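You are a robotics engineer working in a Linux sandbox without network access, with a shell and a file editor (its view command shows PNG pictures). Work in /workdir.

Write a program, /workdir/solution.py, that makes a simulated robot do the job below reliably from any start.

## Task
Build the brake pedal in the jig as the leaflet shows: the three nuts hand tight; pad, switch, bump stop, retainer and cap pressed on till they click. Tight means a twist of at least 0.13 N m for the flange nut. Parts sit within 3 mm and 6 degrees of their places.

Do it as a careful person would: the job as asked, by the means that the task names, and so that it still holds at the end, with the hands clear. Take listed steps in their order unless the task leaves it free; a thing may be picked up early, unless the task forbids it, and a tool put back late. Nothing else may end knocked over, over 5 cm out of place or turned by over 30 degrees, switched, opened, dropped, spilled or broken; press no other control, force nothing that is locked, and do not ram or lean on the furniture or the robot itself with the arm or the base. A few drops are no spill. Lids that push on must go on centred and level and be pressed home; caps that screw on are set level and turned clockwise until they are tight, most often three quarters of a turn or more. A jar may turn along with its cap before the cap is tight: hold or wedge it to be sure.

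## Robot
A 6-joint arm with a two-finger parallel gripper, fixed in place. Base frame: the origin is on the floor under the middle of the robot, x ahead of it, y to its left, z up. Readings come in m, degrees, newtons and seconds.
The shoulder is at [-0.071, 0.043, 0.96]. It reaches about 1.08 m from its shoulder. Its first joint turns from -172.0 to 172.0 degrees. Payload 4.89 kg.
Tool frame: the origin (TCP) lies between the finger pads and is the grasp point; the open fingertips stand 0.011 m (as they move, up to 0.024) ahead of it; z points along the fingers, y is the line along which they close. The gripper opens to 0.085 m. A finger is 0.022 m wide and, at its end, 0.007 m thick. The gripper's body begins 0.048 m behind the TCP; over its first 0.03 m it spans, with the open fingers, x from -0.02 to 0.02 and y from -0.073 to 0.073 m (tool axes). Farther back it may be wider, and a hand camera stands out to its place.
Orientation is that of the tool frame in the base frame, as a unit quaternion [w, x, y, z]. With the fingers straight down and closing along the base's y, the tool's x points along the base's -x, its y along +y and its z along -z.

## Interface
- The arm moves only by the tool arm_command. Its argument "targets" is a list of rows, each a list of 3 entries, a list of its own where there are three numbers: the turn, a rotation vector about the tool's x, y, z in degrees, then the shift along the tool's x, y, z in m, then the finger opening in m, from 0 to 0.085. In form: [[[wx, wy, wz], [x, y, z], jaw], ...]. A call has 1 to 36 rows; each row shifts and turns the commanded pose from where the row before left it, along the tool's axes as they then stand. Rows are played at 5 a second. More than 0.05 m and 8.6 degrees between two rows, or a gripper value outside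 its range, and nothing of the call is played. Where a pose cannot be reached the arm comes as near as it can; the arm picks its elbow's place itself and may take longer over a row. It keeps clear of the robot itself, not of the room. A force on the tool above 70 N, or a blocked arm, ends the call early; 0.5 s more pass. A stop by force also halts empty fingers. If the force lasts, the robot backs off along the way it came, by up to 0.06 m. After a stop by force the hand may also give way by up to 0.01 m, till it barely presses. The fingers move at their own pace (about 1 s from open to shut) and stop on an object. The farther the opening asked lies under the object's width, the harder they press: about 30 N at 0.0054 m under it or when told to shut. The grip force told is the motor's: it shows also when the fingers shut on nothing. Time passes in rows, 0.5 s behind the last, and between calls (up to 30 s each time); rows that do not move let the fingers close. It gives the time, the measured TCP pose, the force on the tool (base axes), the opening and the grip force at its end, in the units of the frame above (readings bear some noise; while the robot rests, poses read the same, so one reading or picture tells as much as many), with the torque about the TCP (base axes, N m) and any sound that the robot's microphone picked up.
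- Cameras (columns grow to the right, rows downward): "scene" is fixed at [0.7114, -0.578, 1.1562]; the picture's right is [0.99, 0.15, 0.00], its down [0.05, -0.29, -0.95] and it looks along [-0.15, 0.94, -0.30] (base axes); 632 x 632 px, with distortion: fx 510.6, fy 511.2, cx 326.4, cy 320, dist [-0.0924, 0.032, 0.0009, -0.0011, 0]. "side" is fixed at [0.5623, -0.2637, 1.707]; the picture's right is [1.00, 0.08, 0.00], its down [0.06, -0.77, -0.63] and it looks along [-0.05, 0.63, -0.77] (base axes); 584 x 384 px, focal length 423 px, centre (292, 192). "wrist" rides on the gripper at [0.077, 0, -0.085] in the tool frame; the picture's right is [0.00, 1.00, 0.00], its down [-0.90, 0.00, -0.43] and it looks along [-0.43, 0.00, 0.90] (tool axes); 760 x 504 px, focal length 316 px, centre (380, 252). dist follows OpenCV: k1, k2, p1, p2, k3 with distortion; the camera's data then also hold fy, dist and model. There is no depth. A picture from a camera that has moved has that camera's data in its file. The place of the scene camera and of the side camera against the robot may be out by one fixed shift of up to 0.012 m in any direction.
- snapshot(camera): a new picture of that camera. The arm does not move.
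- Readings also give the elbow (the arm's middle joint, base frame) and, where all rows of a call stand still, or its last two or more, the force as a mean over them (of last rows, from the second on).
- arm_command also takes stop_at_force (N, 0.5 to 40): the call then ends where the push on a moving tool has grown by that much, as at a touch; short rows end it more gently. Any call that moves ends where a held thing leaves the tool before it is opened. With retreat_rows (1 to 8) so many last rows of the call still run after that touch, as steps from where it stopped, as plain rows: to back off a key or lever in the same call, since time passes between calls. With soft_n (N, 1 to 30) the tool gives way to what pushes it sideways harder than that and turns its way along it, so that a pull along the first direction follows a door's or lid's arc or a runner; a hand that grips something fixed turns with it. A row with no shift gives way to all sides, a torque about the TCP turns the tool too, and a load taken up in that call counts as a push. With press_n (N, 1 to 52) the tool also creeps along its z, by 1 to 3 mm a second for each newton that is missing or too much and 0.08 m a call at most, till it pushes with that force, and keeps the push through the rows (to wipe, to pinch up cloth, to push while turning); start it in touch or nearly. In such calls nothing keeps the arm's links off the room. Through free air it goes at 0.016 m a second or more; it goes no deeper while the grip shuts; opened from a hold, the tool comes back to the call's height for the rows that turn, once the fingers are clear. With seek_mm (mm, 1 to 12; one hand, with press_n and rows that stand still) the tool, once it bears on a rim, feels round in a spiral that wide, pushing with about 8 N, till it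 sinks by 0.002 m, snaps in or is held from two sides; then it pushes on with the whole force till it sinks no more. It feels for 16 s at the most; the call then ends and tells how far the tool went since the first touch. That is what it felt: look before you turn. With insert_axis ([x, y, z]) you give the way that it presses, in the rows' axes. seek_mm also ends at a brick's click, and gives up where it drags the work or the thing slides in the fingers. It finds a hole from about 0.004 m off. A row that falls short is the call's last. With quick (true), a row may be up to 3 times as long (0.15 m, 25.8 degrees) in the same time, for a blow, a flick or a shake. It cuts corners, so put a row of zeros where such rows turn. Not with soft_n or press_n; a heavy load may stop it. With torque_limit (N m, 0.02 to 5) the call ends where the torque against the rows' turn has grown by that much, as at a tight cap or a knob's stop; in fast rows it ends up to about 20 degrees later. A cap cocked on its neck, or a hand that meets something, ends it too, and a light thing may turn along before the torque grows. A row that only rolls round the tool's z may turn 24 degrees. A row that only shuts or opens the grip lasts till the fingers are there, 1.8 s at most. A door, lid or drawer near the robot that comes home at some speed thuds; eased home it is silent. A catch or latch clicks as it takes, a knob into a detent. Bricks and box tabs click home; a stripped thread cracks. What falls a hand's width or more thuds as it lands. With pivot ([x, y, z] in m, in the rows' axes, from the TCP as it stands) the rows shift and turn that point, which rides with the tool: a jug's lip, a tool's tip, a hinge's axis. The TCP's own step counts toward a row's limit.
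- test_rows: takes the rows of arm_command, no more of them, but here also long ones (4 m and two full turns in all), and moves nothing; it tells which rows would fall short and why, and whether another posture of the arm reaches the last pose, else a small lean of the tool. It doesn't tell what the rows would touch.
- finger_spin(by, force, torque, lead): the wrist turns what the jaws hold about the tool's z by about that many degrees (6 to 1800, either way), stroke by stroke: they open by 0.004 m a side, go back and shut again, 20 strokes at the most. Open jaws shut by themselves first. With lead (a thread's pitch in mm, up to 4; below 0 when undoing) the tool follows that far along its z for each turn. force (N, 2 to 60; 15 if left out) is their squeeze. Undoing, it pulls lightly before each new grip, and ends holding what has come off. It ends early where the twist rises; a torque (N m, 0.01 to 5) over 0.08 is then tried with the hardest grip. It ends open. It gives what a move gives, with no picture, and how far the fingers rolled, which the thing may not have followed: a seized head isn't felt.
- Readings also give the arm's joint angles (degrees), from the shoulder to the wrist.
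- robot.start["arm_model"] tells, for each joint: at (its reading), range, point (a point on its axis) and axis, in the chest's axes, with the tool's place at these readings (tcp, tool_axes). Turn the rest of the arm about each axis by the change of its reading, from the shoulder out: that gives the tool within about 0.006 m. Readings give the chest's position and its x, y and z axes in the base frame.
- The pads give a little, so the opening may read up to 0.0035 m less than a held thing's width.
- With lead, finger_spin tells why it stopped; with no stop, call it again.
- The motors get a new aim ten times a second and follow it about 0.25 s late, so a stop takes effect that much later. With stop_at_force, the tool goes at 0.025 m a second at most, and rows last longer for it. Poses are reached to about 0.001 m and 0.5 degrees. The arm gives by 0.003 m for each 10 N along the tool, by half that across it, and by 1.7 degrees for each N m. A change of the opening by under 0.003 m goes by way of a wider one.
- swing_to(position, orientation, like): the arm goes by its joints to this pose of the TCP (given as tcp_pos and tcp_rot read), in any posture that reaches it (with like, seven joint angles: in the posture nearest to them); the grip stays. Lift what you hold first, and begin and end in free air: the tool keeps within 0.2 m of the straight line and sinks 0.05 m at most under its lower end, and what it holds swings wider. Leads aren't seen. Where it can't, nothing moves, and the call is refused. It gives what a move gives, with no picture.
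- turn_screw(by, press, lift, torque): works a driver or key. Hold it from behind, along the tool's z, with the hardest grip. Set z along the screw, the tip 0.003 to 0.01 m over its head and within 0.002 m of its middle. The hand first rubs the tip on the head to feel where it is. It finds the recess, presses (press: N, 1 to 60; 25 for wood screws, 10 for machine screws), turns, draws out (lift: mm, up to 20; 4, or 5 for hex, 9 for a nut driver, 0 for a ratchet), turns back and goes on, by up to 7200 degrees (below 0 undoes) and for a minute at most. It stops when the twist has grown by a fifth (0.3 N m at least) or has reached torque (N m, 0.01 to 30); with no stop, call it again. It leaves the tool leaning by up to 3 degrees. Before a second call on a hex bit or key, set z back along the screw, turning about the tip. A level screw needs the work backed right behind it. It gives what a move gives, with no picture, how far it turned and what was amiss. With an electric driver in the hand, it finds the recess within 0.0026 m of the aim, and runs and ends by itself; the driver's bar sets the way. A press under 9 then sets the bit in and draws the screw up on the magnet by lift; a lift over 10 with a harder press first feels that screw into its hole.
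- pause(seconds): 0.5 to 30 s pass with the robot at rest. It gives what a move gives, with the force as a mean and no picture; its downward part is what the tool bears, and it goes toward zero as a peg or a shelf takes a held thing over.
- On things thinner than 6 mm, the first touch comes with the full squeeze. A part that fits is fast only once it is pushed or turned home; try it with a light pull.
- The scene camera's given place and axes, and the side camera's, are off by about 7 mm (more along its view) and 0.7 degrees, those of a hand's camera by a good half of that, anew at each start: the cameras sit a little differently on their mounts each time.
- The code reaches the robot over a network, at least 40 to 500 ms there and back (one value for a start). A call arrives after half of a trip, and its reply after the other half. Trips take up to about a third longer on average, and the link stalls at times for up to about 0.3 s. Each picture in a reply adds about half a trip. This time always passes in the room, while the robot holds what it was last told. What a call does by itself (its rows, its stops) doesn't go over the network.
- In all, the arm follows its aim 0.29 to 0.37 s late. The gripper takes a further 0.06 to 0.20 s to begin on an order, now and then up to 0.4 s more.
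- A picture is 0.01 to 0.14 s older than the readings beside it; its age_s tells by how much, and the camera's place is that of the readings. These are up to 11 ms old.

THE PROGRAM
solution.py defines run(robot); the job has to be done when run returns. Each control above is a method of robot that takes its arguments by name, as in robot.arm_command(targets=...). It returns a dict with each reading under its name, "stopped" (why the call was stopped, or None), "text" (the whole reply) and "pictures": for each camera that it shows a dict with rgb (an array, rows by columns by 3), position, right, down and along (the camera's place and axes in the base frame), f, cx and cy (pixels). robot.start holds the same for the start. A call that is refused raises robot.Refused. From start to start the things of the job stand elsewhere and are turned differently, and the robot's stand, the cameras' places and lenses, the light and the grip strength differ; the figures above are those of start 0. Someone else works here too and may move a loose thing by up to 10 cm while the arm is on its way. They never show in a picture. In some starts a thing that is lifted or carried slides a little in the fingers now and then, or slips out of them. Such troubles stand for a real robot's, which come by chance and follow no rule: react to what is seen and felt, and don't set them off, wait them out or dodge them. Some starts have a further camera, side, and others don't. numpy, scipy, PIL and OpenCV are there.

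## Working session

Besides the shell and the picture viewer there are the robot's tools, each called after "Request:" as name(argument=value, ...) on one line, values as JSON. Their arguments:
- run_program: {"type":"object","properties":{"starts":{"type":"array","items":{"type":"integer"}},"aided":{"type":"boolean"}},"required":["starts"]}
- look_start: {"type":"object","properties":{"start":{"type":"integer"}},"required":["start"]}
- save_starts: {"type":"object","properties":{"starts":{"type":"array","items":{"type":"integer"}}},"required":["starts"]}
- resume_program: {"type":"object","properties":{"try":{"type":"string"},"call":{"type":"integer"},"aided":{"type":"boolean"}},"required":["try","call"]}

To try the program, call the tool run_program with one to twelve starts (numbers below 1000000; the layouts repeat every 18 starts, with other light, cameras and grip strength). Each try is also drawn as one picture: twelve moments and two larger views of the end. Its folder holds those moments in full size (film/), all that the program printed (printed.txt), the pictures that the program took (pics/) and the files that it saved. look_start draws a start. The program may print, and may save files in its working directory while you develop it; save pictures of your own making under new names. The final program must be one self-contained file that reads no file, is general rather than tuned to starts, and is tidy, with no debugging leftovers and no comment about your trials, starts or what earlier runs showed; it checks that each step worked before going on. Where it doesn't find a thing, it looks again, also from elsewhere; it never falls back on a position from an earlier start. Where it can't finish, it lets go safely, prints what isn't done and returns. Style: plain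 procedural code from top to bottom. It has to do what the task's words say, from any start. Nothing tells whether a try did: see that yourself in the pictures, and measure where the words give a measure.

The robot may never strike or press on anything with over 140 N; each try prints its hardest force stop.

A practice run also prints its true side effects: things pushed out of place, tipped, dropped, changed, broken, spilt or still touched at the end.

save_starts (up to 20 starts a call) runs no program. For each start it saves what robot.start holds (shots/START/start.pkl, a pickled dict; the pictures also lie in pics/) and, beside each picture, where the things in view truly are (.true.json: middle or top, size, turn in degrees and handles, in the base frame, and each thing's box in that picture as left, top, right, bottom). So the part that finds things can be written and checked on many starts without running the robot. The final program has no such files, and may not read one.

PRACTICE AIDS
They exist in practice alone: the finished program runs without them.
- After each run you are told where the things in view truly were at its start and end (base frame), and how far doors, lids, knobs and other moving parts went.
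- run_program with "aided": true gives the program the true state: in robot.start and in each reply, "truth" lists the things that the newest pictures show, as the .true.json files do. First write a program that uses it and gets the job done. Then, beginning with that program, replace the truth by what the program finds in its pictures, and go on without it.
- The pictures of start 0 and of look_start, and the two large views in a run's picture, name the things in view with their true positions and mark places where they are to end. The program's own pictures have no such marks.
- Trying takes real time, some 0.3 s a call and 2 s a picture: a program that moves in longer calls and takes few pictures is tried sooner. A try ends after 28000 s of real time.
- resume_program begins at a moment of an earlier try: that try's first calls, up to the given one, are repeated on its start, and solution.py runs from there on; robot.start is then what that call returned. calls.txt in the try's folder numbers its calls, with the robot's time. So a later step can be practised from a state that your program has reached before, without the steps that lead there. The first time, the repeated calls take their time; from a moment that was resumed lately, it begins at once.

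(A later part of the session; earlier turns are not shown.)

```bash
cd /workdir/dev; cat p00_head.py p01_geom.py p02_models.py p03_vision.py
```

```text
"""Builds the brake pedal in its jig, step by step as the leaflet shows.

Everything is found with the hand camera, by fitting the edges of solid models to its pictures.
Lengths are in mm and angles in degrees; a pose is a 4 x 4 matrix in the robot's base frame.
"""
import re
from types import SimpleNamespace

import cv2
import numpy as np
from scipy import ndimage, optimize
from scipy.spatial.transform import Rotation


# ---------------------------------------------------------------- poses

def pose(x=0.0, y=0.0, z=0.0, yaw=0.0):
    c, s = np.cos(np.radians(yaw)), np.sin(np.radians(yaw))
    return np.array([[c, -s, 0, x], [s, c, 0, y], [0, 0, 1, z], [0, 0, 0, 1.0]])


def twist(six):
    """The pose made of a shift (first three numbers) and a rotation vector (last three)."""
    result = np.eye(4)
    result[:3, :3] = cv2.Rodrigues(np.radians(np.array(six[3:], float)))[0]
    result[:3, 3] = six[:3]
    return result


def untwist(frame):
    return np.r_[frame[:3, 3], Rotation.from_matrix(frame[:3, :3]).as_rotvec(degrees=True)]


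def inv(frame):
    return np.linalg.inv(frame)


def apply(frame, points):
    return np.asarray(points, float) @ frame[:3, :3].T + frame[:3, 3]


def yaw_of(frame):
    return np.degrees(np.arctan2(frame[1, 0], frame[0, 0]))


def tilt_of(frame):
    return np.degrees(np.arccos(np.clip(frame[2, 2], -1, 1)))


def wrap(angle, period=360.0):
    return (angle + period / 2) % period - period / 2


def gap(a, b):
    """The level distance between two poses."""
    return np.hypot(*(a[:2, 3] - b[:2, 3]))


ALONG_X = twist([0, 0, 0, 0, 90, 0])      # lays a solid's axis along x
ALONG_Y = twist([0, 0, 0, -90, 0, 0])     # lays a solid's axis along y
UPRIGHT = twist([0, 0, 0, 90, 0, 0])      # stands an outline up in the x-z plane


# ---------------------------------------------------------------- solids and their edges

GRAIN = 0.2      # cell size of the rasters that tell a solid's inside
SPACING = 1.5    # distance between the points that stand for an edge


def circle(x, y, radius, count=None):
    count = count or int(np.clip(4 * radius, 16, 56))
    angles = (np.arange(count) + 0.5) * 2 * np.pi / count
    return np.c_[x + radius * np.cos(angles), y + radius * np.sin(angles)]


def rectangle(x0, x1, y0, y1, rounding=0.0):
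    if not rounding:
        return np.array([(x0, y0), (x1, y0), (x1, y1), (x0, y1)], float)
    centres = [(x1 - rounding, y1 - rounding), (x0 + rounding, y1 - rounding),
               (x0 + rounding, y0 + rounding), (x1 - rounding, y0 + rounding)]
    angles = np.radians(np.arange(0, 91, 22.5))
    return np.vstack([np.c_[np.cos(angles + k * np.pi / 2), np.sin(angles + k * np.pi / 2)] * rounding + centre
                      for k, centre in enumerate(centres)])


def line_points(a, b, spacing=SPACING):
    """Rows of (point, direction) along a straight edge."""
    a, b = np.asarray(a, float), np.asarray(b, float)
    length = np.linalg.norm(b - a)
    count = max(1, int(length / spacing + 0.37))
    shares = (np.arange(count)[:, None] + 0.5) / count
    return np.hstack([a + shares * (b - a), np.tile((b - a) / length, (count, 1))])


def loop_points(loop, z, spacing=SPACING):
    return np.vstack([line_points([*a, z], [*b, z], spacing) for a, b in zip(loop, np.roll(loop, -1, 0))])


def raster(loops):
    """The inside of an outline with holes, a little shrunk so that no edge hides itself."""
    corner = loops[0].min(0) - 1
    width, height = ((loops[0].max(0) + 1 - corner) / GRAIN).astype(int) + 1
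    cells = np.zeros((height, width), np.uint8)
    cv2.fillPoly(cells, [np.round((loop - corner) / GRAIN * 16).astype(np.int32) for loop in loops], 1, shift=4)
    return corner, cv2.erode(cells, np.ones((3, 3), np.uint8)).astype(bool)


def make_solid(at, profile, edges, loops, low, high):
    return SimpleNamespace(at=at, profile=profile, edges=np.vstack(edges), outline=loops[0], cells=raster(loops),
                           low=low, high=high, centre=apply(at, (low + high) / 2), size=np.linalg.norm(high - low) / 2)


def slab(outline, z0, z1, holes=(), at=np.eye(4), spacing=SPACING):
    """An outline with round holes (x, y, radius), drawn up from z0 to z1."""
    outline = np.asarray(outline, float)
    loops = [outline] + [circle(*hole) for hole in holes]
    edges = [loop_points(loop, z, spacing) for loop in loops for z in (z0, z1)]
    before, after = outline - np.roll(outline, 1, 0), np.roll(outline, -1, 0) - outline
    straight = (before * after).sum(1) / np.linalg.norm(before, axis=1) / np.linalg.norm(after, axis=1)
    edges += [line_points([*p, z0], [*p, z1], spacing) for p in outline[straight < 0.8]]
    return make_solid(at, None, edges, loops, np.r_[outline.min(0), z0], np.r_[outline.max(0), z1])


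def box(x0, x1, y0, y1, z0, z1, **options):
    return slab(rectangle(x0, x1, y0, y1), z0, z1, **options)


def turned(profile, at=np.eye(4)):
    """A solid of revolution about z, from its closed profile of (radius, z) corners."""
    profile = np.asarray(profile, float)
    edges = [loop_points(circle(0, 0, radius), z, 9) for radius, z in profile if radius > 0]
    outer, (z0, z1) = profile[:, 0].max(), (profile[:, 1].min(), profile[:, 1].max())
    solid_axis = np.c_[np.where(profile[:, 0] > 0, profile[:, 0], -1), profile[:, 1]]
    return make_solid(at, profile, edges, [solid_axis], np.array([-outer, -outer, z0]), np.array([outer, outer, z1]))


def tube(inner, outer, z0, z1, at=np.eye(4)):
    return turned([(inner, z0), (outer, z0), (outer, z1), (inner, z1)], at)


def pin(radius, z0, z1, tip_radius, tip_length, at=np.eye(4)):
    return turned([(0, z0), (radius, z0), (radius, z1 - tip_length), (tip_radius, z1), (0, z1)], at)


def wire(a, b, radius):
    """A straight length of round wire, of which only the outline shows."""
    at, length = pose(*a), np.linalg.norm(np.subtract(b, a))
    at[:3, :3] = Rotation.align_vectors([np.subtract(b, a)], [[0, 0, 1]])[0].as_matrix()
    return SimpleNamespace(**{**vars(tube(0, radius, 0, length, at)), "edges": line_points([0, 0, 0], [0, 0, length])})


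def coil(radius, thickness, z0, z1, first, last):
    """A helix of wire from one angle to another: its end turns, and a plain wall between them."""
    def point(angle):
        return apply(pose(yaw=angle), [1.01 * radius, 0, z0 + (z1 - z0) * (angle - first) / (last - first)])

    wall = tube(radius - 0.4 * thickness, radius + 0.45 * thickness, z0 + thickness, z1 - thickness)
    wall.edges = np.vstack([loop_points(circle(0, 0, radius), z, 9) for z in (z0 + 1.5 * thickness, z1 - 1.5 * thickness)])
    angles = np.r_[first + np.arange(0, 360, 30), last - np.arange(30, 361, 30)]
    return [wall] + [wire(point(angle), point(angle + 30), thickness / 2) for angle in angles]


def outline_points(solid, eye):
    """The lines along which a solid of revolution turns away from the eye (in the solid's frame)."""
    lines = []
    distance, bearing = np.hypot(eye[0], eye[1]), np.arctan2(eye[1], eye[0])
    for (r0, z0), (r1, z1) in zip(solid.profile, np.roll(solid.profile, -1, 0)):
        if z1 - z0 < 1 or min(r0, r1) <= 0:
            continue
        cosine = (r0 + (r1 - r0) * (eye[2] - z0) / (z1 - z0)) / max(distance, 1e-6)
        if abs(cosine) < 0.95:
            for angle in (bearing + np.arccos(cosine), bearing - np.arccos(cosine)):
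                c, s = np.cos(angle), np.sin(angle)
                lines.append(line_points([r0 * c, r0 * s, z0], [r1 * c, r1 * s, z1]))
    return lines


def edge_points(solids, eye):
    """All edge points of a model and their directions, as seen from the eye (in the model's frame)."""
    points, directions = [], []
    for solid in solids:
        rows = [solid.edges]
        if solid.profile is not None:
            rows += outline_points(solid, apply(inv(solid.at), eye))
        rows = np.vstack(rows)
        points.append(apply(solid.at, rows[:, :3]))
        directions.append(rows[:, 3:] @ solid.at[:3, :3].T)
    return np.vstack(points), np.vstack(directions)


def hidden(points, eye, things):
    """Which points lie behind any of the things, each a pair of (solids, pose)."""
    result = np.zeros(len(points), bool)
    steps = (np.arange(20) + 0.5) / 20
    if not len(points):
        return result
    middle = points.mean(0)
    size, sight = np.linalg.norm(points - middle, axis=1).max(), eye - middle
    for solids, frame in things:
        for solid in solids:
            centre = apply(frame, solid.centre) - middle
            if np.linalg.norm(centre - np.clip(centre @ sight / (sight @ sight), 0, 1) * sight) > size + solid.size:
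                continue
            back = inv(frame @ solid.at)
            start = apply(back, points)
            ray = apply(back, eye) - start + 1e-9
            a, b = (solid.low + 0.15 - start) / ray, (solid.high - 0.15 - start) / ray
            enter, leave = np.maximum(np.minimum(a, b).max(1), 0), np.minimum(np.maximum(a, b).min(1), 1)
            k = np.flatnonzero((enter < leave) & ~result)
            if not len(k):
                continue
            shares = enter[k, None] + (leave - enter)[k, None] * steps
            inner = start[k, None] + ray[k, None] * shares[..., None]
            if solid.profile is not None:
                inner = np.dstack([np.hypot(inner[..., 0], inner[..., 1]), inner[..., 2]])
            corner, cells = solid.cells
            index = np.clip(np.round((inner[..., :2] - corner) / GRAIN), 0, np.array(cells.shape[::-1]) - 1).astype(int)
            result[k] = cells[index[..., 1], index[..., 0]].any(1)
    return result


# ---------------------------------------------------------------- the jig and the parts
# Each model stands on z = 0 and is turned as in the finished pedal, whose x runs along the arm.

PIVOT, LEFT_STUD, RIGHT_STUD = (0, 0), (-40, 39), (88, 39)
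PEG, BLADE, ARM_PIN = (37, -23.1), (83.1, -37), (50, 0)
JIG_PINS = [(-37, -35), (27, 41.1)]
RAIL_TOP = 22

JIG = ([box(-68.4, 298.7, -69.1, 83.5, 0, 12, spacing=4), box(213.7, 279, -58, -31.2, 12, 31.8, spacing=2.5)]
       + [box(x - 13.3, x + 13.3, -46.5, 60.4, 12, 21.6, spacing=3) for x in (-36.9, 27.2, 87.2)]
       + [pin(4, RAIL_TOP, 33, 2.6, 4, pose(*at)) for at in JIG_PINS]
       + [pin(7.9, 12, 61.8, 5, 6.5, pose(137, y)) for y in (-21.9, 20.2)]
       + [tube(2.5, 5, 11.5, 12.2, pose(x, y)) for x in (-60, 291) for y in (-59, 74)])

HOUSING = ([slab(rectangle(-55, 105, -52.8, 61.3, 8), 0, 6, [(*at, 4.35) for at in JIG_PINS], spacing=2.5),
            slab([(-54.6, 0), (104.8, 0), (104.8, 59.6), (55.4, 59.6), (55.4, 29), (44.3, 29), (44.3, 59.6),
                  (-54.6, 59.6)], -68, -61.3, at=UPRIGHT, spacing=2.5),
            turned([(0, 6), (5.9, 6), (5.9, 59.7), (4.8, 61), (4.8, 90.1), (4.05, 90.9), (0, 90.9)]),
            pin(3.8, 6, 21, 2, 2.5, pose(*PEG)),
            slab([(-3, 6), (3, 6), (3, 14.5), (1.3, 19), (-1.3, 19), (-3, 14.5)], -6, 6, at=pose(*BLADE) @ UPRIGHT)]
           + [turned([(0, 6), (4.8, 6), (4.8, 60.7), (4.8, 81.3), (4.05, 82), (0, 82)], pose(*at))
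              for at in (LEFT_STUD, RIGHT_STUD)]
           + [tube(3.2, 6.6, 61, 68.3, pose(x, 0, 33.2) @ ALONG_Y) for x in (-37.3, 87)]
           + [slab([(37.5, 6), (61.3, 6), (61.3, 39.8)], -1.4, 1.4, at=pose(x, 0, 0, 90) @ UPRIGHT, spacing=3)
              for x in (-15.6, 70.7)])

ARM_OUTLINE = [(12, -10), (60, -11.7), (120, -10.3), (150, -11.4), (180, -18.7), (210, -29.1), (256, -38.7),
               (256, -24.4), (210, -10.7), (180, 1), (150, 9.4), (120, 11.6), (60, 11.8), (12, 10.3)]
ARM = [tube(9.35, 14.9, 0, 25.7), slab(ARM_OUTLINE, 8.8, 17, spacing=3), pin(4, 17, 36.8, 2.4, 2.6, pose(*ARM_PIN)),
       slab([(-44, 0), (-40, 0), (-40, 42), (-41.3, 46), (-42.7, 46), (-44, 42)], 216.3, 277.2,
            at=pose(yaw=90) @ UPRIGHT, spacing=2.5),
       box(233, 256, -40, -34, 8.8, 15)]

ROD = [tube(4.45, 9.8, 0, 9.8), pin(3.95, 9, 100, 3.4, 0.6, pose(z=4.9) @ ALONG_Y),
       slab(circle(0, 0, 5.7, 6), 24.3, 30.3, at=pose(z=4.9) @ ALONG_Y)]

SPRING = (coil(10.7, 2.1, 1.2, 12.6, 90, 1485) + [wire((0, 10.7, 1.2), (59, 10.7, 1.2), 1.05)]
          + [wire(*apply(pose(yaw=45), [(10.7, 0, 12.6), (10.7, 61, 12.6)]), 1.05)])

COVER = [slab(rectangle(-54.9, 105, -18.9, 59, 8), 0, 5.6, [(*at, 5.5) for at in (PIVOT, LEFT_STUD, RIGHT_STUD)],
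              spacing=2.5),
         box(1.3, 46.4, 33.8, 44.7, 5.6, 20.5)]

PAD = [slab([(-33.8, -7.6), (33.8, -7.6), (33.8, 8.4), (24.3, 8.4), (24.3, 0), (-24.3, 0), (-24.3, 8.4), (-33.8, 8.4)],
            0, 46.5),
       box(-33.8, 33.8, -7.6, 8.4, 46.5, 48.7)]

SWITCH = [box(-10, 10, -13, 13, 0, 29.6), box(-6.4, 6.4, -23, -13, 11, 24.3),
          pin(3.4, 13, 22.9, 2.8, 0.7, pose(z=18.8) @ ALONG_Y)]

LOWER_BUSH = [turned([(6.2, 0), (13, 0), (13, 4), (9, 4), (9, 13.5), (7.8, 16), (6.2, 16)])]
UPPER_BUSH = [turned([(6.2, 0), (7.8, 0), (9, 2.5), (9, 12), (13, 12), (13, 16), (6.2, 16)])]
WASHER = [tube(6.5, 12.9, 0, 2)]
SPACER = [tube(5.4, 8.4, 0, 55)]
SLEEVE = [tube(6.3, 8.95, 0, 15)]
BUMP_STOP = [pin(7.95, 0, 27.8, 5.1, 3.2)]
RETAINER = [pin(8.95, 0, 12.9, 7.6, 1.4)]
CAP = [pin(7.95, 0, 13, 5.05, 3.1)]
NUT = [tube(5.2, 10.9, 0, 1.5), slab(circle(0, 0, 9.65, 6), 1.5, 11.7, [(0, 0, 5.3)])]

RACK = [box(-50, 50, -22, 22, 0, 4, spacing=2.5)] + [box(x - 4, x + 4, -22, 22, 4, 12) for x in (-30, 30)]
LEAFLET = [box(-210, 210, 0, 297, -3, 0, at=twist([0, 0, 5, 60, 0, 0]), spacing=5)]


# ---------------------------------------------------------------- the hand

CAMERA = pose(77, 0, -85) @ twist([0, 0, 0, 0, -25.48, 0]) @ pose(yaw=90)    # in the tool's frame
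DOWN = twist([0, 0, 0, 0, 180, 0])                                           # fingers down, closing along y


def tip_reach(jaw):
    """How far the fingertips stand ahead of the TCP: they swing on links."""
    return np.sqrt(57.5 ** 2 - (jaw / 2 - 5.7) ** 2) - 33.3


def hand_blocks(jaw):
    """The hand as blocks (x0, x1, y0, y1, z0, z1) in the tool's frame; the first two are the finger pads."""
    half, tip = jaw / 2, tip_reach(jaw)
    knuckle = half + 25.5
    finger = [(-11, 11, half, half + 7, tip - 37.5, tip),
              (-7.5, 7.5, half + 7, half + 13.5, tip - 38, tip - 3),
              (-13.5, 13.5, half + 1, half + 15, tip - 50, tip - 37.5),
              (-13.5, 13.5, half + 15, knuckle + 6, tip - 58, tip - 43),
              (-19.5, 19.5, min(half, 6), half + 15, -75, tip - 56),
              (-13.5, 13.5, half + 15, knuckle + 16, tip - 70, tip - 56),
              (-13.5, 13.5, half + 15, max(knuckle + 16, 66), -90, tip - 70)]
    fingers = [(x0, x1, *sorted((side * y0, side * y1)), z0, z1) for x0, x1, y0, y1, z0, z1 in finger for side in (1, -1)]
    body = [(-20, 20, -20, 20, -80, -48), (-38, 38, -42, 42, -150, -70), (-45, 45, -45, 45, -300, -150),
            (40, 102, -16, 16, -125, -74), (-62, -38, -20, 20, -120, -72)]
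    return np.array(fingers + body, float)


# ---------------------------------------------------------------- pictures

def picture_pose(picture):
    frame = np.eye(4)
    frame[:3, :3] = Rotation.from_matrix(np.c_[picture["right"], picture["down"], picture["along"]]).as_matrix()
    frame[:3, 3] = np.array(picture["position"]) * 1000
    return frame


def bench_colour(rgb, smooth):
    """The colour of the light grey, smooth ground in the clear part of a picture."""
    colours = rgb[:270][smooth[:270]].astype(float)
    grey = colours[np.ptp(colours, axis=1) <= max(0.22, np.percentile(np.ptp(colours, axis=1) / (colours.max(1) + 1), 30))
                   * (colours.max(1) + 1)]
    return np.median(grey[grey.sum(1) >= 0.6 * np.percentile(grey.sum(1), 75)], 0)


def make_view(picture, tool, mount, jaw):
    """A picture of the hand camera, with what is needed to lay models over it."""
    image = cv2.GaussianBlur(np.sqrt(picture["rgb"].astype(np.float32) * 255), (0, 0), 0.6)
    dx, dy = (cv2.Sobel(image, cv2.CV_32F, *order) / 8 for order in ((1, 0), (0, 1)))
    strength = np.sqrt((dx * dx + dy * dy).mean(2))
    grain = max(1.0, 1.5 * float(np.percentile(strength, 35)))
    # Edge directions as doubled angles, so that clutter cancels out; all clear edges count alike.
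    field = np.dstack([(dx * dx - dy * dy).mean(2), (2 * dx * dy).mean(2)])
    field /= (strength ** 2 + (3 * grain) ** 2)[..., None]
    return SimpleNamespace(rgb=picture["rgb"], image=image, strength=strength, grain=grain, field=field, tool=tool,
                           camera=tool @ mount, jaw=jaw, f=picture["f"], centre=np.array([picture["cx"], picture["cy"]]),
                           bench=bench_colour(picture["rgb"], strength < 2 * grain))


def project(view, points):
    local = apply(inv(view.camera), points)
    return local[..., :2] / np.maximum(local[..., 2:], 1) * view.f + view.centre


def ground(view, pixels, z):
    """Where the rays through these pixels meet the level z."""
    pixels = np.asarray(pixels, float)
    rays = np.concatenate([(pixels - view.centre) / view.f, np.ones_like(pixels[..., :1])], -1) @ view.camera[:3, :3].T
    return view.camera[:3, 3] + rays * (z - view.camera[2, 3]) / np.minimum(rays[..., 2:], -1e-3)


def in_sight(view, points):
    """Which points lie inside the picture and are not behind the hand."""
    pixels = project(view, points)
    inside = ((pixels > 3) & (pixels < np.array(view.rgb.shape[1::-1]) - 4)).all(1)
    start, eye = apply(inv(view.tool), points).T[:, None], (inv(view.tool) @ view.camera)[:3, 3, None, None]
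    blocks = hand_blocks(view.jaw)[:-2].T[..., None]
    margins = np.where(np.arange(blocks.shape[1]) < 2, 0.5, 2.0)[:, None]
    a, b = (blocks[0::2] - margins - start) / (eye - start), (blocks[1::2] + margins - start) / (eye - start)
    return inside & (np.maximum(np.minimum(a, b).max(0), 0) >= np.minimum(np.maximum(a, b).min(0), 1)).all(0)


def sample(image, pixels):
    pixels = np.asarray(pixels, np.float32)
    return cv2.remap(image, pixels[..., 0], pixels[..., 1], cv2.INTER_LINEAR)


def silhouette(view, things):
    """The part of the picture that these things cover, each a pair of (solids, pose)."""
    mask = np.zeros(view.rgb.shape[:2], np.uint8)
    for solids, frame in things:
        for solid in solids:
            points = apply(frame @ solid.at, solid.edges[:, :3])
            points = points[apply(inv(view.camera), points)[:, 2] > 10]
            if len(points):
                cv2.fillConvexPoly(mask, cv2.convexHull(np.round(project(view, points)).astype(np.int32)), 1)
    return mask


def seen_edges(view, solids, frame, others=()):
    """The model's edge points that this view shows: in space, in the picture, and their normals there."""
    eye = view.camera[:3, 3]
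    points, directions = edge_points(solids, apply(inv(frame), eye))
    points, directions = apply(frame, points), directions @ frame[:3, :3].T
    rays = (points - eye) / np.linalg.norm(points - eye, axis=1, keepdims=True)
    keep = (np.abs((rays * directions).sum(1)) < 0.97) & in_sight(view, points)
    keep[keep] = ~hidden(points[keep], eye, [(solids, frame), *others])
    points, directions = points[keep], directions[keep]
    pixels = project(view, points)
    normals = (project(view, points + 0.1 * directions) - pixels)[:, ::-1] * [1, -1]
    return points, pixels, normals / np.linalg.norm(normals, axis=1, keepdims=True)


def edges_across(view, pixels, normals, width):
    """The picture's edges along each normal: how far off they are, and a weight for each."""
    steps = np.arange(-width - 1, width + 1.01, 0.5)
    line = pixels[:, None] + normals[:, None] * steps[:, None]
    beside = (normals[:, ::-1] * [1, -1])[:, None]
    profile = sum(sample(view.image, line + k * beside) for k in (-1, 0, 1)) / 3
    slope = np.sqrt(((profile[:, 2:] - profile[:, :-2]) ** 2).mean(2))
    slope = ndimage.convolve1d(slope, [0.25, 0.5, 0.25], axis=1)
    left, middle, right = slope[:, :-2], slope[:, 1:-1], slope[:, 2:]
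    offsets = steps[2:-2] + np.clip(0.25 * (left - right) / np.minimum(left - 2 * middle + right, -1e-6), -0.5, 0.5)
    weights = np.clip((middle - 1.5 * view.grain) / (7 * view.grain), 0, 1) * (1 + middle / 60)
    return offsets, np.where((middle >= left) & (middle > right), weights, 0)


def edge_motion(view, points, normals, about):
    """How far each edge point moves along its normal in the picture for each of the six moves of a frame."""
    local = apply(inv(view.camera), points)
    pull = np.c_[normals, -(normals * local[:, :2]).sum(1) / local[:, 2]] * view.f / local[:, 2:]
    pull = pull @ view.camera[:3, :3].T @ about[:3, :3]
    return np.hstack([pull, np.radians(np.cross(apply(inv(about), points), pull))])


def best_step(motion, offsets, weights, stiffness, drawn_to, blur):
    """The change of the unknowns that brings the model's edges onto those of the picture."""
    step = np.zeros(motion.shape[1])
    for _ in range(6):
        match = weights * np.exp(-0.5 * ((offsets - (motion @ step)[:, None]) / blur) ** 2)
        match /= match.sum(1, keepdims=True) + 0.3
        normal = motion.T @ (motion * match.sum(1)[:, None]) + np.diag(stiffness)
        step = np.linalg.solve(normal, motion.T @ (match * offsets).sum(1) + stiffness * drawn_to)
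    return step


def agreement(views, solids, frame, others=()):
    """How well the model's edges lie on edges of the pictures (0 to 1), and how many of them show."""
    scores = [np.zeros(0)]
    for view in views:
        _, pixels, normals = seen_edges(view, solids, frame, others)
        if len(pixels):
            offsets, weights = edges_across(view, pixels, normals, 2)
            field = sample(view.field, pixels[None])[0]
            aligned = field[:, 0] * (normals[:, 0] ** 2 - normals[:, 1] ** 2) + 2 * field[:, 1] * normals.prod(1)
            aligned = np.clip(aligned / (np.linalg.norm(field, axis=1) + 1e-3), 0, 1)
            scores.append((np.minimum(2 * weights, 1) * np.exp(-0.5 * (offsets / 0.9) ** 2)).max(1) * aligned)
    scores = np.concatenate(scores)
    return float(scores.sum() / max(len(scores), 25)), len(scores)


def fit(views, solids, frame, spread, others=(), about=None, blurs=(2.5, 1.5, 1.0, 0.7)):
    """Moves a model onto the pictures' edges. spread tells how far it may be off in each move of `about`."""
    about = pose(*frame[:3, 3]) if about is None else about
    stiffness = 4 / np.maximum(np.array(spread, float), 1e-3) ** 2
    moved = np.zeros(6)
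    result = frame
    for blur in blurs:
        rows = []
        for view in views:
            points, pixels, normals = seen_edges(view, solids, result, others)
            if len(points):
                rows.append((edge_motion(view, points, normals, about @ twist(moved)),
                             *edges_across(view, pixels, normals, round(2 + 2.5 * blur))))
        if not rows:
            break
        step = best_step(*map(np.vstack, zip(*rows)), stiffness, -moved, blur)
        moved = untwist(twist(moved) @ twist(step))
        result = about @ twist(moved) @ inv(about) @ frame
    return result


def scan(view, solids, frame, radius, yaws=(0,), others=(), about=(0, 0, 0)):
    """Slides the model level within the radius, at each of these turns about a point of it, to where it fits best."""
    centre = apply(frame, about)
    pixel = np.linalg.norm(centre - view.camera[:3, 3]) / view.f
    step = max(1.5 * pixel, radius / 20)
    field = cv2.GaussianBlur(view.field, (0, 0), 0.6 * step / pixel)
    shifts = np.mgrid[-20:21, -20:21].reshape(2, -1).T * step
    shifts = shifts[np.hypot(*shifts.T) <= radius]
    lens = np.array([[view.f, 0, 0], [0, view.f, 0], [*view.centre, 1]])
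    slides = (shifts @ view.camera[:2, :3] @ lens).T.astype(np.float32)[..., None]
    best, best_score = frame, -1.0
    for yaw in yaws:
        trial = pose(*centre, yaw) @ pose(*-centre) @ frame
        points, pixels, normals = seen_edges(view, solids, trial, others)
        if len(points) < 10:
            continue
        thinned = slice(None, None, len(points) // 200 + 1)
        points, normals = points[thinned], normals[thinned]
        u, v, w = (apply(inv(view.camera), points) @ lens).T.astype(np.float32)[:, None] + slides
        found = cv2.remap(field, u / w, v / w, cv2.INTER_LINEAR)
        wanted = np.c_[normals[:, 0] ** 2 - normals[:, 1] ** 2, 2 * normals.prod(1)].astype(np.float32)
        scores = found.reshape(len(shifts), -1) @ wanted.ravel() / (len(points) + 10)
        if scores.max() > best_score:
            best, best_score = pose(*shifts[scores.argmax()]) @ trial, float(scores.max())
    return best
```

```bash
cd /workdir/dev; cat p04_motion.py p05_find.py p06_parts.py
```

```text
# ---------------------------------------------------------------- moving the arm

SHOULDER = np.array([60.0, 0.0, 960.0])    # where the arm's first two axes meet
OPEN = 85.0


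class Trouble(Exception):
    """A step did not go as it should."""


class Slipped(Trouble):
    """The carried part has left the fingers."""


def arm_posture(tool):
    """For a tool pose: the first joint's angle, the wrist's roll, the arm's stretch and the wrist's three joints."""
    centre = tool[:3, 3] - 242 * tool[:3, 2]
    x, y, _ = centre - SHOULDER
    swing = np.arctan2(y, x) - np.arcsin(134 / max(np.hypot(x, y), 135))
    side = np.array([-np.sin(swing), np.cos(swing), 0])
    link = np.cross(tool[:3, 2], side)
    link /= np.linalg.norm(link)
    joints = np.array([centre, centre - 100 * link, centre - 100 * link - 134 * side])
    roll = np.degrees(np.arctan2(link @ tool[:3, 1], -link @ tool[:3, 0]))
    return np.degrees(swing), roll, np.linalg.norm(joints[2] - SHOULDER), joints


def reachable(tool):
    _, roll, stretch, _ = arm_posture(tool)
    return abs(roll) < 168 and 200 < stretch < 805


def outward(point):
    """The level direction from the arm's foot to a point."""
    return np.r_[point[:2] - SHOULDER[:2], 0] / np.hypot(*(point[:2] - SHOULDER[:2]))


def turned_about(point, turn):
    return pose(*point) @ twist([0, 0, 0, *turn]) @ pose(*-np.asarray(point))


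def leaned_into_reach(tool, point):
    """The tool pose, leaned outward about the point as far as the arm needs."""
    for lean in range(0, 60, 3):
        leaned = turned_about(point, lean * np.cross(outward(point), [0, 0, 1])) @ tool
        if arm_posture(leaned)[2] < 795:
            break
    return leaned


def to_polar(tool):
    """A tool pose as radius, bearing, height, lean (two numbers) and a yaw that never crosses the wrist's stop."""
    x, y, _ = tool[:3, 3] - SHOULDER
    axis = np.cross((tool @ DOWN)[2, :3], [0, 0, 1])
    lean = axis / max(np.linalg.norm(axis), 1e-9) * tilt_of(tool @ DOWN)
    swing, roll, _, _ = arm_posture(tool)
    yaw = yaw_of(tool @ DOWN @ twist([0, 0, 0, *-lean]))
    return np.array([np.hypot(x, y), np.arctan2(y, x), tool[2, 3], *lean[:2], swing - roll + wrap(yaw - swing + roll)])


def from_polar(polar):
    radius, bearing, z, lean_x, lean_y, yaw = polar
    x, y = SHOULDER[:2] + radius * np.array([np.cos(bearing), np.sin(bearing)])
    return pose(x, y, z, yaw) @ twist([0, 0, 0, lean_x, lean_y, 0]) @ DOWN


def path(start, goal, step=45.0):
    """Tool poses from start to goal, each one row from the last, setting off and arriving gently."""
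    a, b = to_polar(start), to_polar(goal)
    change = b - a
    length = np.linalg.norm([change[0], change[1] * max(a[0], b[0]), change[2]])
    count = int(np.ceil(max(length / step, (np.hypot(*change[3:5]) + abs(change[5])) / min(8.0, step / 4), 1)))
    speeds = np.ones(count) if count < 3 else np.r_[0.3, 0.7, np.ones(count - 1), 0.7, 0.3]
    return [from_polar(a + change * share) for share in np.cumsum(speeds) / speeds.sum()]


def take_reading(rig, reply):
    w, x, y, z = reply["tcp_rot"]
    rig.tool = np.eye(4)
    rig.tool[:3, :3] = Rotation.from_quat([x, y, z, w]).as_matrix()
    rig.tool[:3, 3] = np.array(reply["tcp_pos"]) * 1000
    rig.width = reply["grip_width"] * 1000
    rig.force = np.array(reply["wrist_force"])
    rig.reply = reply
    rig.heard += re.findall("snap|pop|crack|thud", str(reply.get("heard")))
    return reply


def play(rig, frames, **options):
    """Moves the tool through these poses; gives the reason if that was cut short."""
    steps = [untwist(inv(a) @ b) for a, b in zip([rig.tool, *frames], frames)]
    rows = [[step[3:].tolist(), (step[:3] / 1000).tolist(), rig.jaw / 1000] for step in steps]
    for first in range(0, len(rows), 36):
        stopped = take_reading(rig, rig.robot.arm_command(targets=rows[first:first + 36], **options))["stopped"]
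        if rig.carried and rig.width < 0.5 * rig.grip.width:
            raise Slipped(f"the {rig.carried.name} slipped out of the fingers")
        if stopped:
            return stopped
    return None


def move(rig, *goals, step=45.0):
    """A free move through the goals, which nothing should stop."""
    frames = []
    for goal in goals:
        frames += path(frames[-1] if frames else rig.tool, goal, step)
    stopped = play(rig, frames)
    if stopped:
        raise Trouble(f"a free move was stopped: {stopped}")


def settle(rig, goal, within=0.5, point=(0, 0, 0)):
    """Works the tool onto the goal, and above all a point that rides with it, as closely as the arm allows."""
    for _ in range(6):
        off = apply(goal, point) - apply(rig.tool, point)
        if np.hypot(*rig.force[:2]) > 4:
            break
        if np.linalg.norm(untwist(inv(rig.tool) @ goal)[3:]) > 0.5:
            move(rig, goal)
        elif np.hypot(*off[:2]) > within or abs(off[2]) > max(within, 0.7):
            move(rig, pose(*off) @ rig.tool)
        else:
            break


def set_jaw(rig, opening):
    rig.jaw = float(np.clip(opening, 0, OPEN))
    play(rig, [rig.tool])


def look(rig):
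    """A new view of the hand camera."""
    picture = rig.robot.snapshot(camera="wrist")["pictures"]["wrist"]
    return make_view(picture, pose(*rig.bias) @ picture_pose(picture) @ inv(CAMERA), rig.mount, rig.width)


def looking_at(point, yaw, distance, lean=(0, 0)):
    """The tool pose in which the camera has the point in the clear part of its picture."""
    tool = twist([*point, *lean, 0]) @ pose(yaw=yaw) @ DOWN @ pose(0.15 * distance - 77, 0, 85 - distance)
    return leaned_into_reach(tool, np.asarray(point, float))


def make_rig(robot):
    """The record of the robot's state and of all that it knows about the bench."""
    rig = SimpleNamespace(robot=robot, mount=CAMERA, jaw=OPEN, parts=[], carried=None, held=None, heard=[])
    take_reading(rig, robot.start)
    rig.bias = (rig.tool - picture_pose(robot.start["pictures"]["wrist"]) @ inv(CAMERA))[:3, 3]
    return rig


# ---------------------------------------------------------------- finding the jig

BENCH = 740.0    # about where the bench top is; the views of the jig tell it exactly
LEVEL = (20, 20, 0.01, 0.01, 0.01, 10)    # how a thing that stands on the bench may be off


def blobs(mask, smallest, largest=np.inf):
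    """The pixels of each patch of a mask, largest patch first."""
    count, labels, stats, _ = cv2.connectedComponentsWithStats(mask.astype(np.uint8))
    order = [k for k in 1 + np.argsort(-stats[1:, 4]) if smallest <= stats[k, 4] <= largest]
    return [np.argwhere(labels == k)[:, ::-1] for k in order]


def jig_in(view):
    """The jig's pose in a view from high up, found by its blue posts, and how well it fits."""
    red, green, blue = np.moveaxis(view.rgb.astype(float), 2, 0)
    patches = blobs(0.75 * blue > np.maximum(red, green) + 5, 25, 2500)
    places = [ground(view, pixels.mean(0), BENCH + 37) for pixels in patches]
    best, best_score = None, 0.0
    for x, y, _ in [place for place in places if np.hypot(*place[:2]) < 1050][:6]:
        frame = scan(view, JIG, pose(x - 137, y, BENCH), 36, range(0, 360, 5), about=(137, 0, 0))
        frame = fit([view], JIG, frame, (20, 20, 10, 0.01, 0.01, 10))
        score, count = agreement([view], JIG, frame)
        if count > 200 and score > best_score:
            best, best_score = frame, score
    return best, best_score


def find_jig(rig):
    """Looks round from high up till the jig shows, then from right above it."""
    first = np.degrees(to_polar(rig.tool)[1])
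    for radius in (600, 480, 700):
        for bearing in sorted(np.clip(first + np.array([0, -35, 35, -70, 70, -105, 105]), -120, 140),
                              key=lambda angle: abs(angle - first)):
            move(rig, from_polar([radius, np.radians(bearing), 1200, 0, 0, bearing]))
            jig, score = jig_in(look(rig))
            if score > 0.25:
                move(rig, looking_at(apply(jig, [115, 60, 0]), yaw_of(jig) + 90, 520))
                view = look(rig)
                jig, score = jig_in(view)
                if score > 0.35:
                    return jig, view
    raise Trouble("the jig was not found")


def calibrate(rig):
    """Views the jig from several sides and feels its height, to learn its pose and how the camera sits on the hand."""
    views, targets, start = [], [], rig.jig

    def solve(height, doubt):
        def misfit(unknowns):
            errors = [(unknowns - np.eye(10)[2] * (height - start[2, 3])) / [20, 20, doubt, 5, 5, 5, 5, 0.7, 0.7, 0.7]]
            rig.jig, rig.mount = start @ pose(*unknowns[:4]), CAMERA @ twist(unknowns[4:])
            for each, (model_points, found) in zip(views, targets):
                each.camera = each.tool @ rig.mount
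                errors.append((project(each, apply(rig.jig, model_points)) - found).ravel())
            return np.concatenate(errors)
        misfit(optimize.least_squares(misfit, np.zeros(10)).x)

    stations = [(60, 90, 260, (0, 0)), (150, 0, 215, (0, -20)), (170, -90, 225, (22, 0)), (50, 180, 215, (0, 20)),
                (30, 90, 195, (0, 0))]
    for x, yaw, distance, lean in stations:
        move(rig, looking_at(apply(rig.jig, [x, 0, 15]), yaw_of(rig.jig) + yaw, distance, rig.jig[:2, :2] @ lean))
        view = look(rig)
        seen = scan(view, JIG, rig.jig, 16, (-2, -1, 0, 1, 2))
        seen = fit([view], JIG, seen, (10, 10, 10, 2, 2, 2), blurs=(3.5, 2.5, 1.5, 1.0, 0.7, 0.7))
        if agreement([view], JIG, seen)[0] > 0.3:
            points, pixels, _ = seen_edges(view, JIG, seen)
            views.append(view)
            targets.append((apply(inv(seen), points[::8]), pixels[::8]))
            solve(start[2, 3], 20)
    if len(views) < 4:
        raise Trouble("the jig was not seen well enough")
    solve(feel_bench(rig), 0.01)
    return views


# ---------------------------------------------------------------- finding the parts

def kind(solids, count, size, colour, period=0, middle=(0, 0)):
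    """size: the least and greatest length of its footprint; period: the turn that repeats it (0 if it is round)."""
    points = np.vstack([apply(solid.at, solid.edges[:, :3]) for solid in solids])
    return SimpleNamespace(solids=solids, count=count, size=size, colour=np.array(colour, float), period=period,
                           middle=np.array([*middle, 0.0]), points=points, height=points[:, 2].max())


# Colours are given against the bench's: the log of brightness, of red over green and of blue over green.
KINDS = {
    "housing": kind(HOUSING, 1, (130, 420), (-1.05, 0, 0.06), 360, (25, 8)),
    "cover": kind(COVER, 1, (130, 420), (-0.95, 0, 0.06), 360, (25, 20)),
    "arm": kind(ARM, 1, (70, 420), (-0.5, 0.03, -0.03), 360, (131, -18)),
    "rack": kind(RACK, 1, (40, 200), (0.15, 0, 0.02), 180),
    "rod": kind(ROD, 1, (60, 200), (-0.2, 0, 0.03), 360, (0, 45)),
    "pad": kind(PAD, 1, (50, 200), (-1.4, 0, 0), 360),
    "switch": kind(SWITCH, 1, (20, 100), (0, 0, 0.04), 360),
    "spring": kind(SPRING, 1, (14, 120), (-0.15, 0, 0.03), 360),
    "spacer": kind(SPACER, 2, (10, 110), (-0.45, 0.15, -0.36)),
    "bump stop": kind(BUMP_STOP, 1, (10, 90), (-0.8, 1.0, -0.07)),
    "retainer": kind(RETAINER, 1, (10, 90), (-0.27, 0.17, -1.0)),
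    "sleeve": kind(SLEEVE, 1, (10, 90), (-0.8, -0.55, 0)),
    "cap": kind(CAP, 1, (10, 90), (-0.6, -0.78, -0.5)),
    "lower bush": kind(LOWER_BUSH, 1, (14, 80), (0, 0, -0.05)),
    "upper bush": kind(UPPER_BUSH, 1, (14, 80), (0.28, 0, 0)),
    "nut": kind(NUT, 3, (12, 80), (-0.18, 0, 0.04), 60),
    "washer": kind(WASHER, 2, (14, 80), (0, 0, 0.03)),
}
CELL = 2.0    # of the map of footprints


def tone(colours, bench):
    """Colours against the bench's, as in KINDS."""
    logs = np.log((colours + 4.0) / (bench + 4.0))
    return np.stack([logs.mean(-1), logs[..., 0] - logs[..., 1], logs[..., 2] - logs[..., 1]], -1)


def not_bench(view):
    """The part of a picture that does not look like bare bench."""
    tones = tone(cv2.GaussianBlur(view.rgb, (0, 0), 1).astype(np.float32), view.bench.astype(np.float32))
    busy = (view.strength > 4 * view.grain) | (tones[..., 0] < -0.6) | (np.abs(tones[..., 1:]).max(2) > 0.16)
    busy = cv2.morphologyEx(busy.astype(np.uint8), cv2.MORPH_CLOSE, np.ones((7, 7), np.uint8))
    _, labels, stats, _ = cv2.connectedComponentsWithStats(1 - busy, connectivity=4)
    return (busy | (stats[:, 4] < 1200)[labels]).astype(np.uint8)


def footprints(rig, views, known):
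    """Where something stands on the bench in most of the views: a list of point sets. Known things are left out."""
    x, y = np.meshgrid(np.arange(-500, 800, CELL), np.arange(-260, 340, CELL))
    grid = apply(rig.jig, np.dstack([x, y, np.full_like(x, 3)]))
    seen, votes = np.zeros(x.shape), np.zeros(x.shape)
    for view in views:
        pixels = project(view, grid)
        rays = grid - view.camera[:3, 3]
        shows = np.hypot(rays[..., 0], rays[..., 1]) < -1.25 * rays[..., 2]
        shows &= sample(cv2.dilate(silhouette(view, known), np.ones((7, 7), np.uint8)), pixels) == 0
        shows[shows] = in_sight(view, grid[shows])
        seen += shows
        votes += shows * sample(not_bench(view), pixels)
    busy = (seen > 1) & (votes > 0.6 * seen)
    bench = np.zeros(x.shape, np.uint8)
    for cells in blobs(cv2.erode(((seen > 1) & (votes == 0)).astype(np.uint8), np.ones((3, 3), np.uint8)), 1500):
        if np.abs(x[0, cells[:, 0]] - 115).min() < 560:
            bench[cells[:, 1], cells[:, 0]] = 1
    if bench.any():
        cv2.fillConvexPoly(bench, cv2.convexHull(cv2.findNonZero(bench)), 1)
    standing = cv2.morphologyEx(bench * busy, cv2.MORPH_OPEN, np.ones((3, 3), np.uint8))
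    return [grid[cells[:, 1], cells[:, 0]] for cells in blobs(standing, 14)]


def views_of(views, points, most=4):
    """Those views that show most of the points, and the steepest of these first."""
    def worth(view):
        ray = points.mean(0) - view.camera[:3, 3]
        return in_sight(view, points).mean() ** 3 * -ray[2] / (ray @ ray)
    worths = np.array([worth(view) for view in views])
    return [views[k] for k in np.argsort(-worths)[:most] if worths[k] > 0.15 * worths.max()]


def colour_of(views, solids, frame):
    """The tone of the picture inside a model's outline."""
    tones = [np.zeros((0, 3))]
    for view in views:
        rows, columns = np.nonzero(cv2.erode(silhouette(view, [(solids, frame)]), np.ones((2, 2), np.uint8)))
        shows = in_sight(view, ground(view, np.c_[columns, rows], frame[2, 3] + 5))
        tones.append(tone(view.rgb[rows[shows], columns[shows]], view.bench))
    tones = np.vstack(tones)
    return np.median(tones, 0) if len(tones) else np.full(3, 9.0)


def colour_match(name, colour):
    wanted = KINDS[name].colour
    off = (colour - wanted) / (np.array([0.35, 0.1, 0.1]) + 0.4 * np.abs(wanted))
    return np.exp(-0.125 * off @ off)


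def likeness(views, name, frame, others):
    """How well a part at this pose explains the views, by its edges and its colour (0 to 1)."""
    solids = KINDS[name].solids
    score, shown = agreement(views, solids, frame, others)
    share = shown / max(sum(len(seen_edges(view, solids, frame)[0]) for view in views), 1)
    return score * min(1, 1.6 * share) * colour_match(name, colour_of(views, solids, frame))


def match(views, name, centre, radius, others):
    """The pose near the centre at which a part of this kind, standing upright, fits the views best, and how well."""
    sort = KINDS[name]
    span = np.linalg.norm(sort.points - sort.middle, axis=1).max()
    turn = np.clip(250 / span, 4, 15)
    best, best_score = None, -1.0
    for view in views[:2]:
        frame = scan(view, sort.solids, pose(*centre - sort.middle), radius, np.arange(0, sort.period or 1, turn),
                     about=sort.middle)
        if sort.period:
            frame = scan(view, sort.solids, frame, 3 + radius / 10, np.arange(-3, 4) * turn / 4, about=sort.middle)
        frame = fit(views, sort.solids, frame, LEVEL, others, about=frame @ pose(*sort.middle))
        score = likeness(views, name, frame, others)
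        if score > best_score:
            best, best_score = frame, score
        if not 0.2 < score < 0.55:
            break
    return best, best_score


def things(rig, but=None):
    """All that is known to stand on the bench or in the jig, as pairs of (solids, pose)."""
    known = [(KINDS[part.name].solids, part.frame) for part in rig.parts if part is not but and part.frame is not None]
    return [(JIG, rig.jig), (LEAFLET, rig.leaflet), *known]


def identify(rig, views, parts):
    """Gives those of the parts a pose that the views show standing on the bench."""
    known = things(rig)
    offers = []
    for points in footprints(rig, views, known):
        (x, y), radius = cv2.minEnclosingCircle(points[:, :2].astype(np.float32))
        points = points[::len(points) // 60 + 1] + [0, 0, 3]
        best = views_of(views, points)
        colour = np.median(np.vstack([tone(sample(view.rgb, project(view, points)[None])[0], view.bench)
                                      for view in best]), 0)
        for name in {part.name for part in parts}:
            smallest, largest = KINDS[name].size
            if len(best) > 1 and smallest <= 2 * radius <= largest and colour_match(name, colour) > 0.5:
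                reach = {"rack": 45, "spring": radius, "arm": max(40, 160 - radius)}.get(name, max(10, 0.6 * radius))
                offers.append((*match(best, name, np.array([x, y, rig.jig[2, 3]]), reach, known), name))
    taken = []
    for frame, score, name in sorted(offers, key=lambda offer: (offer[2] != "rack", -offer[1])):
        waiting = [part for part in parts if part.name == name and part.frame is None]
        outline = cv2.convexHull(apply(frame, KINDS[name].points)[:, :2].astype(np.float32))
        centre = apply(frame, KINDS[name].middle)[:2]
        free = all(cv2.pointPolygonTest(other, centre, False) < 0 and np.hypot(*centre - at) > 12 for other, at in taken)
        if score > 0.3 and waiting and free:
            waiting[0].frame = frame
            taken.append((outline if name not in ("arm", "spring") else outline[:1], centre))
```

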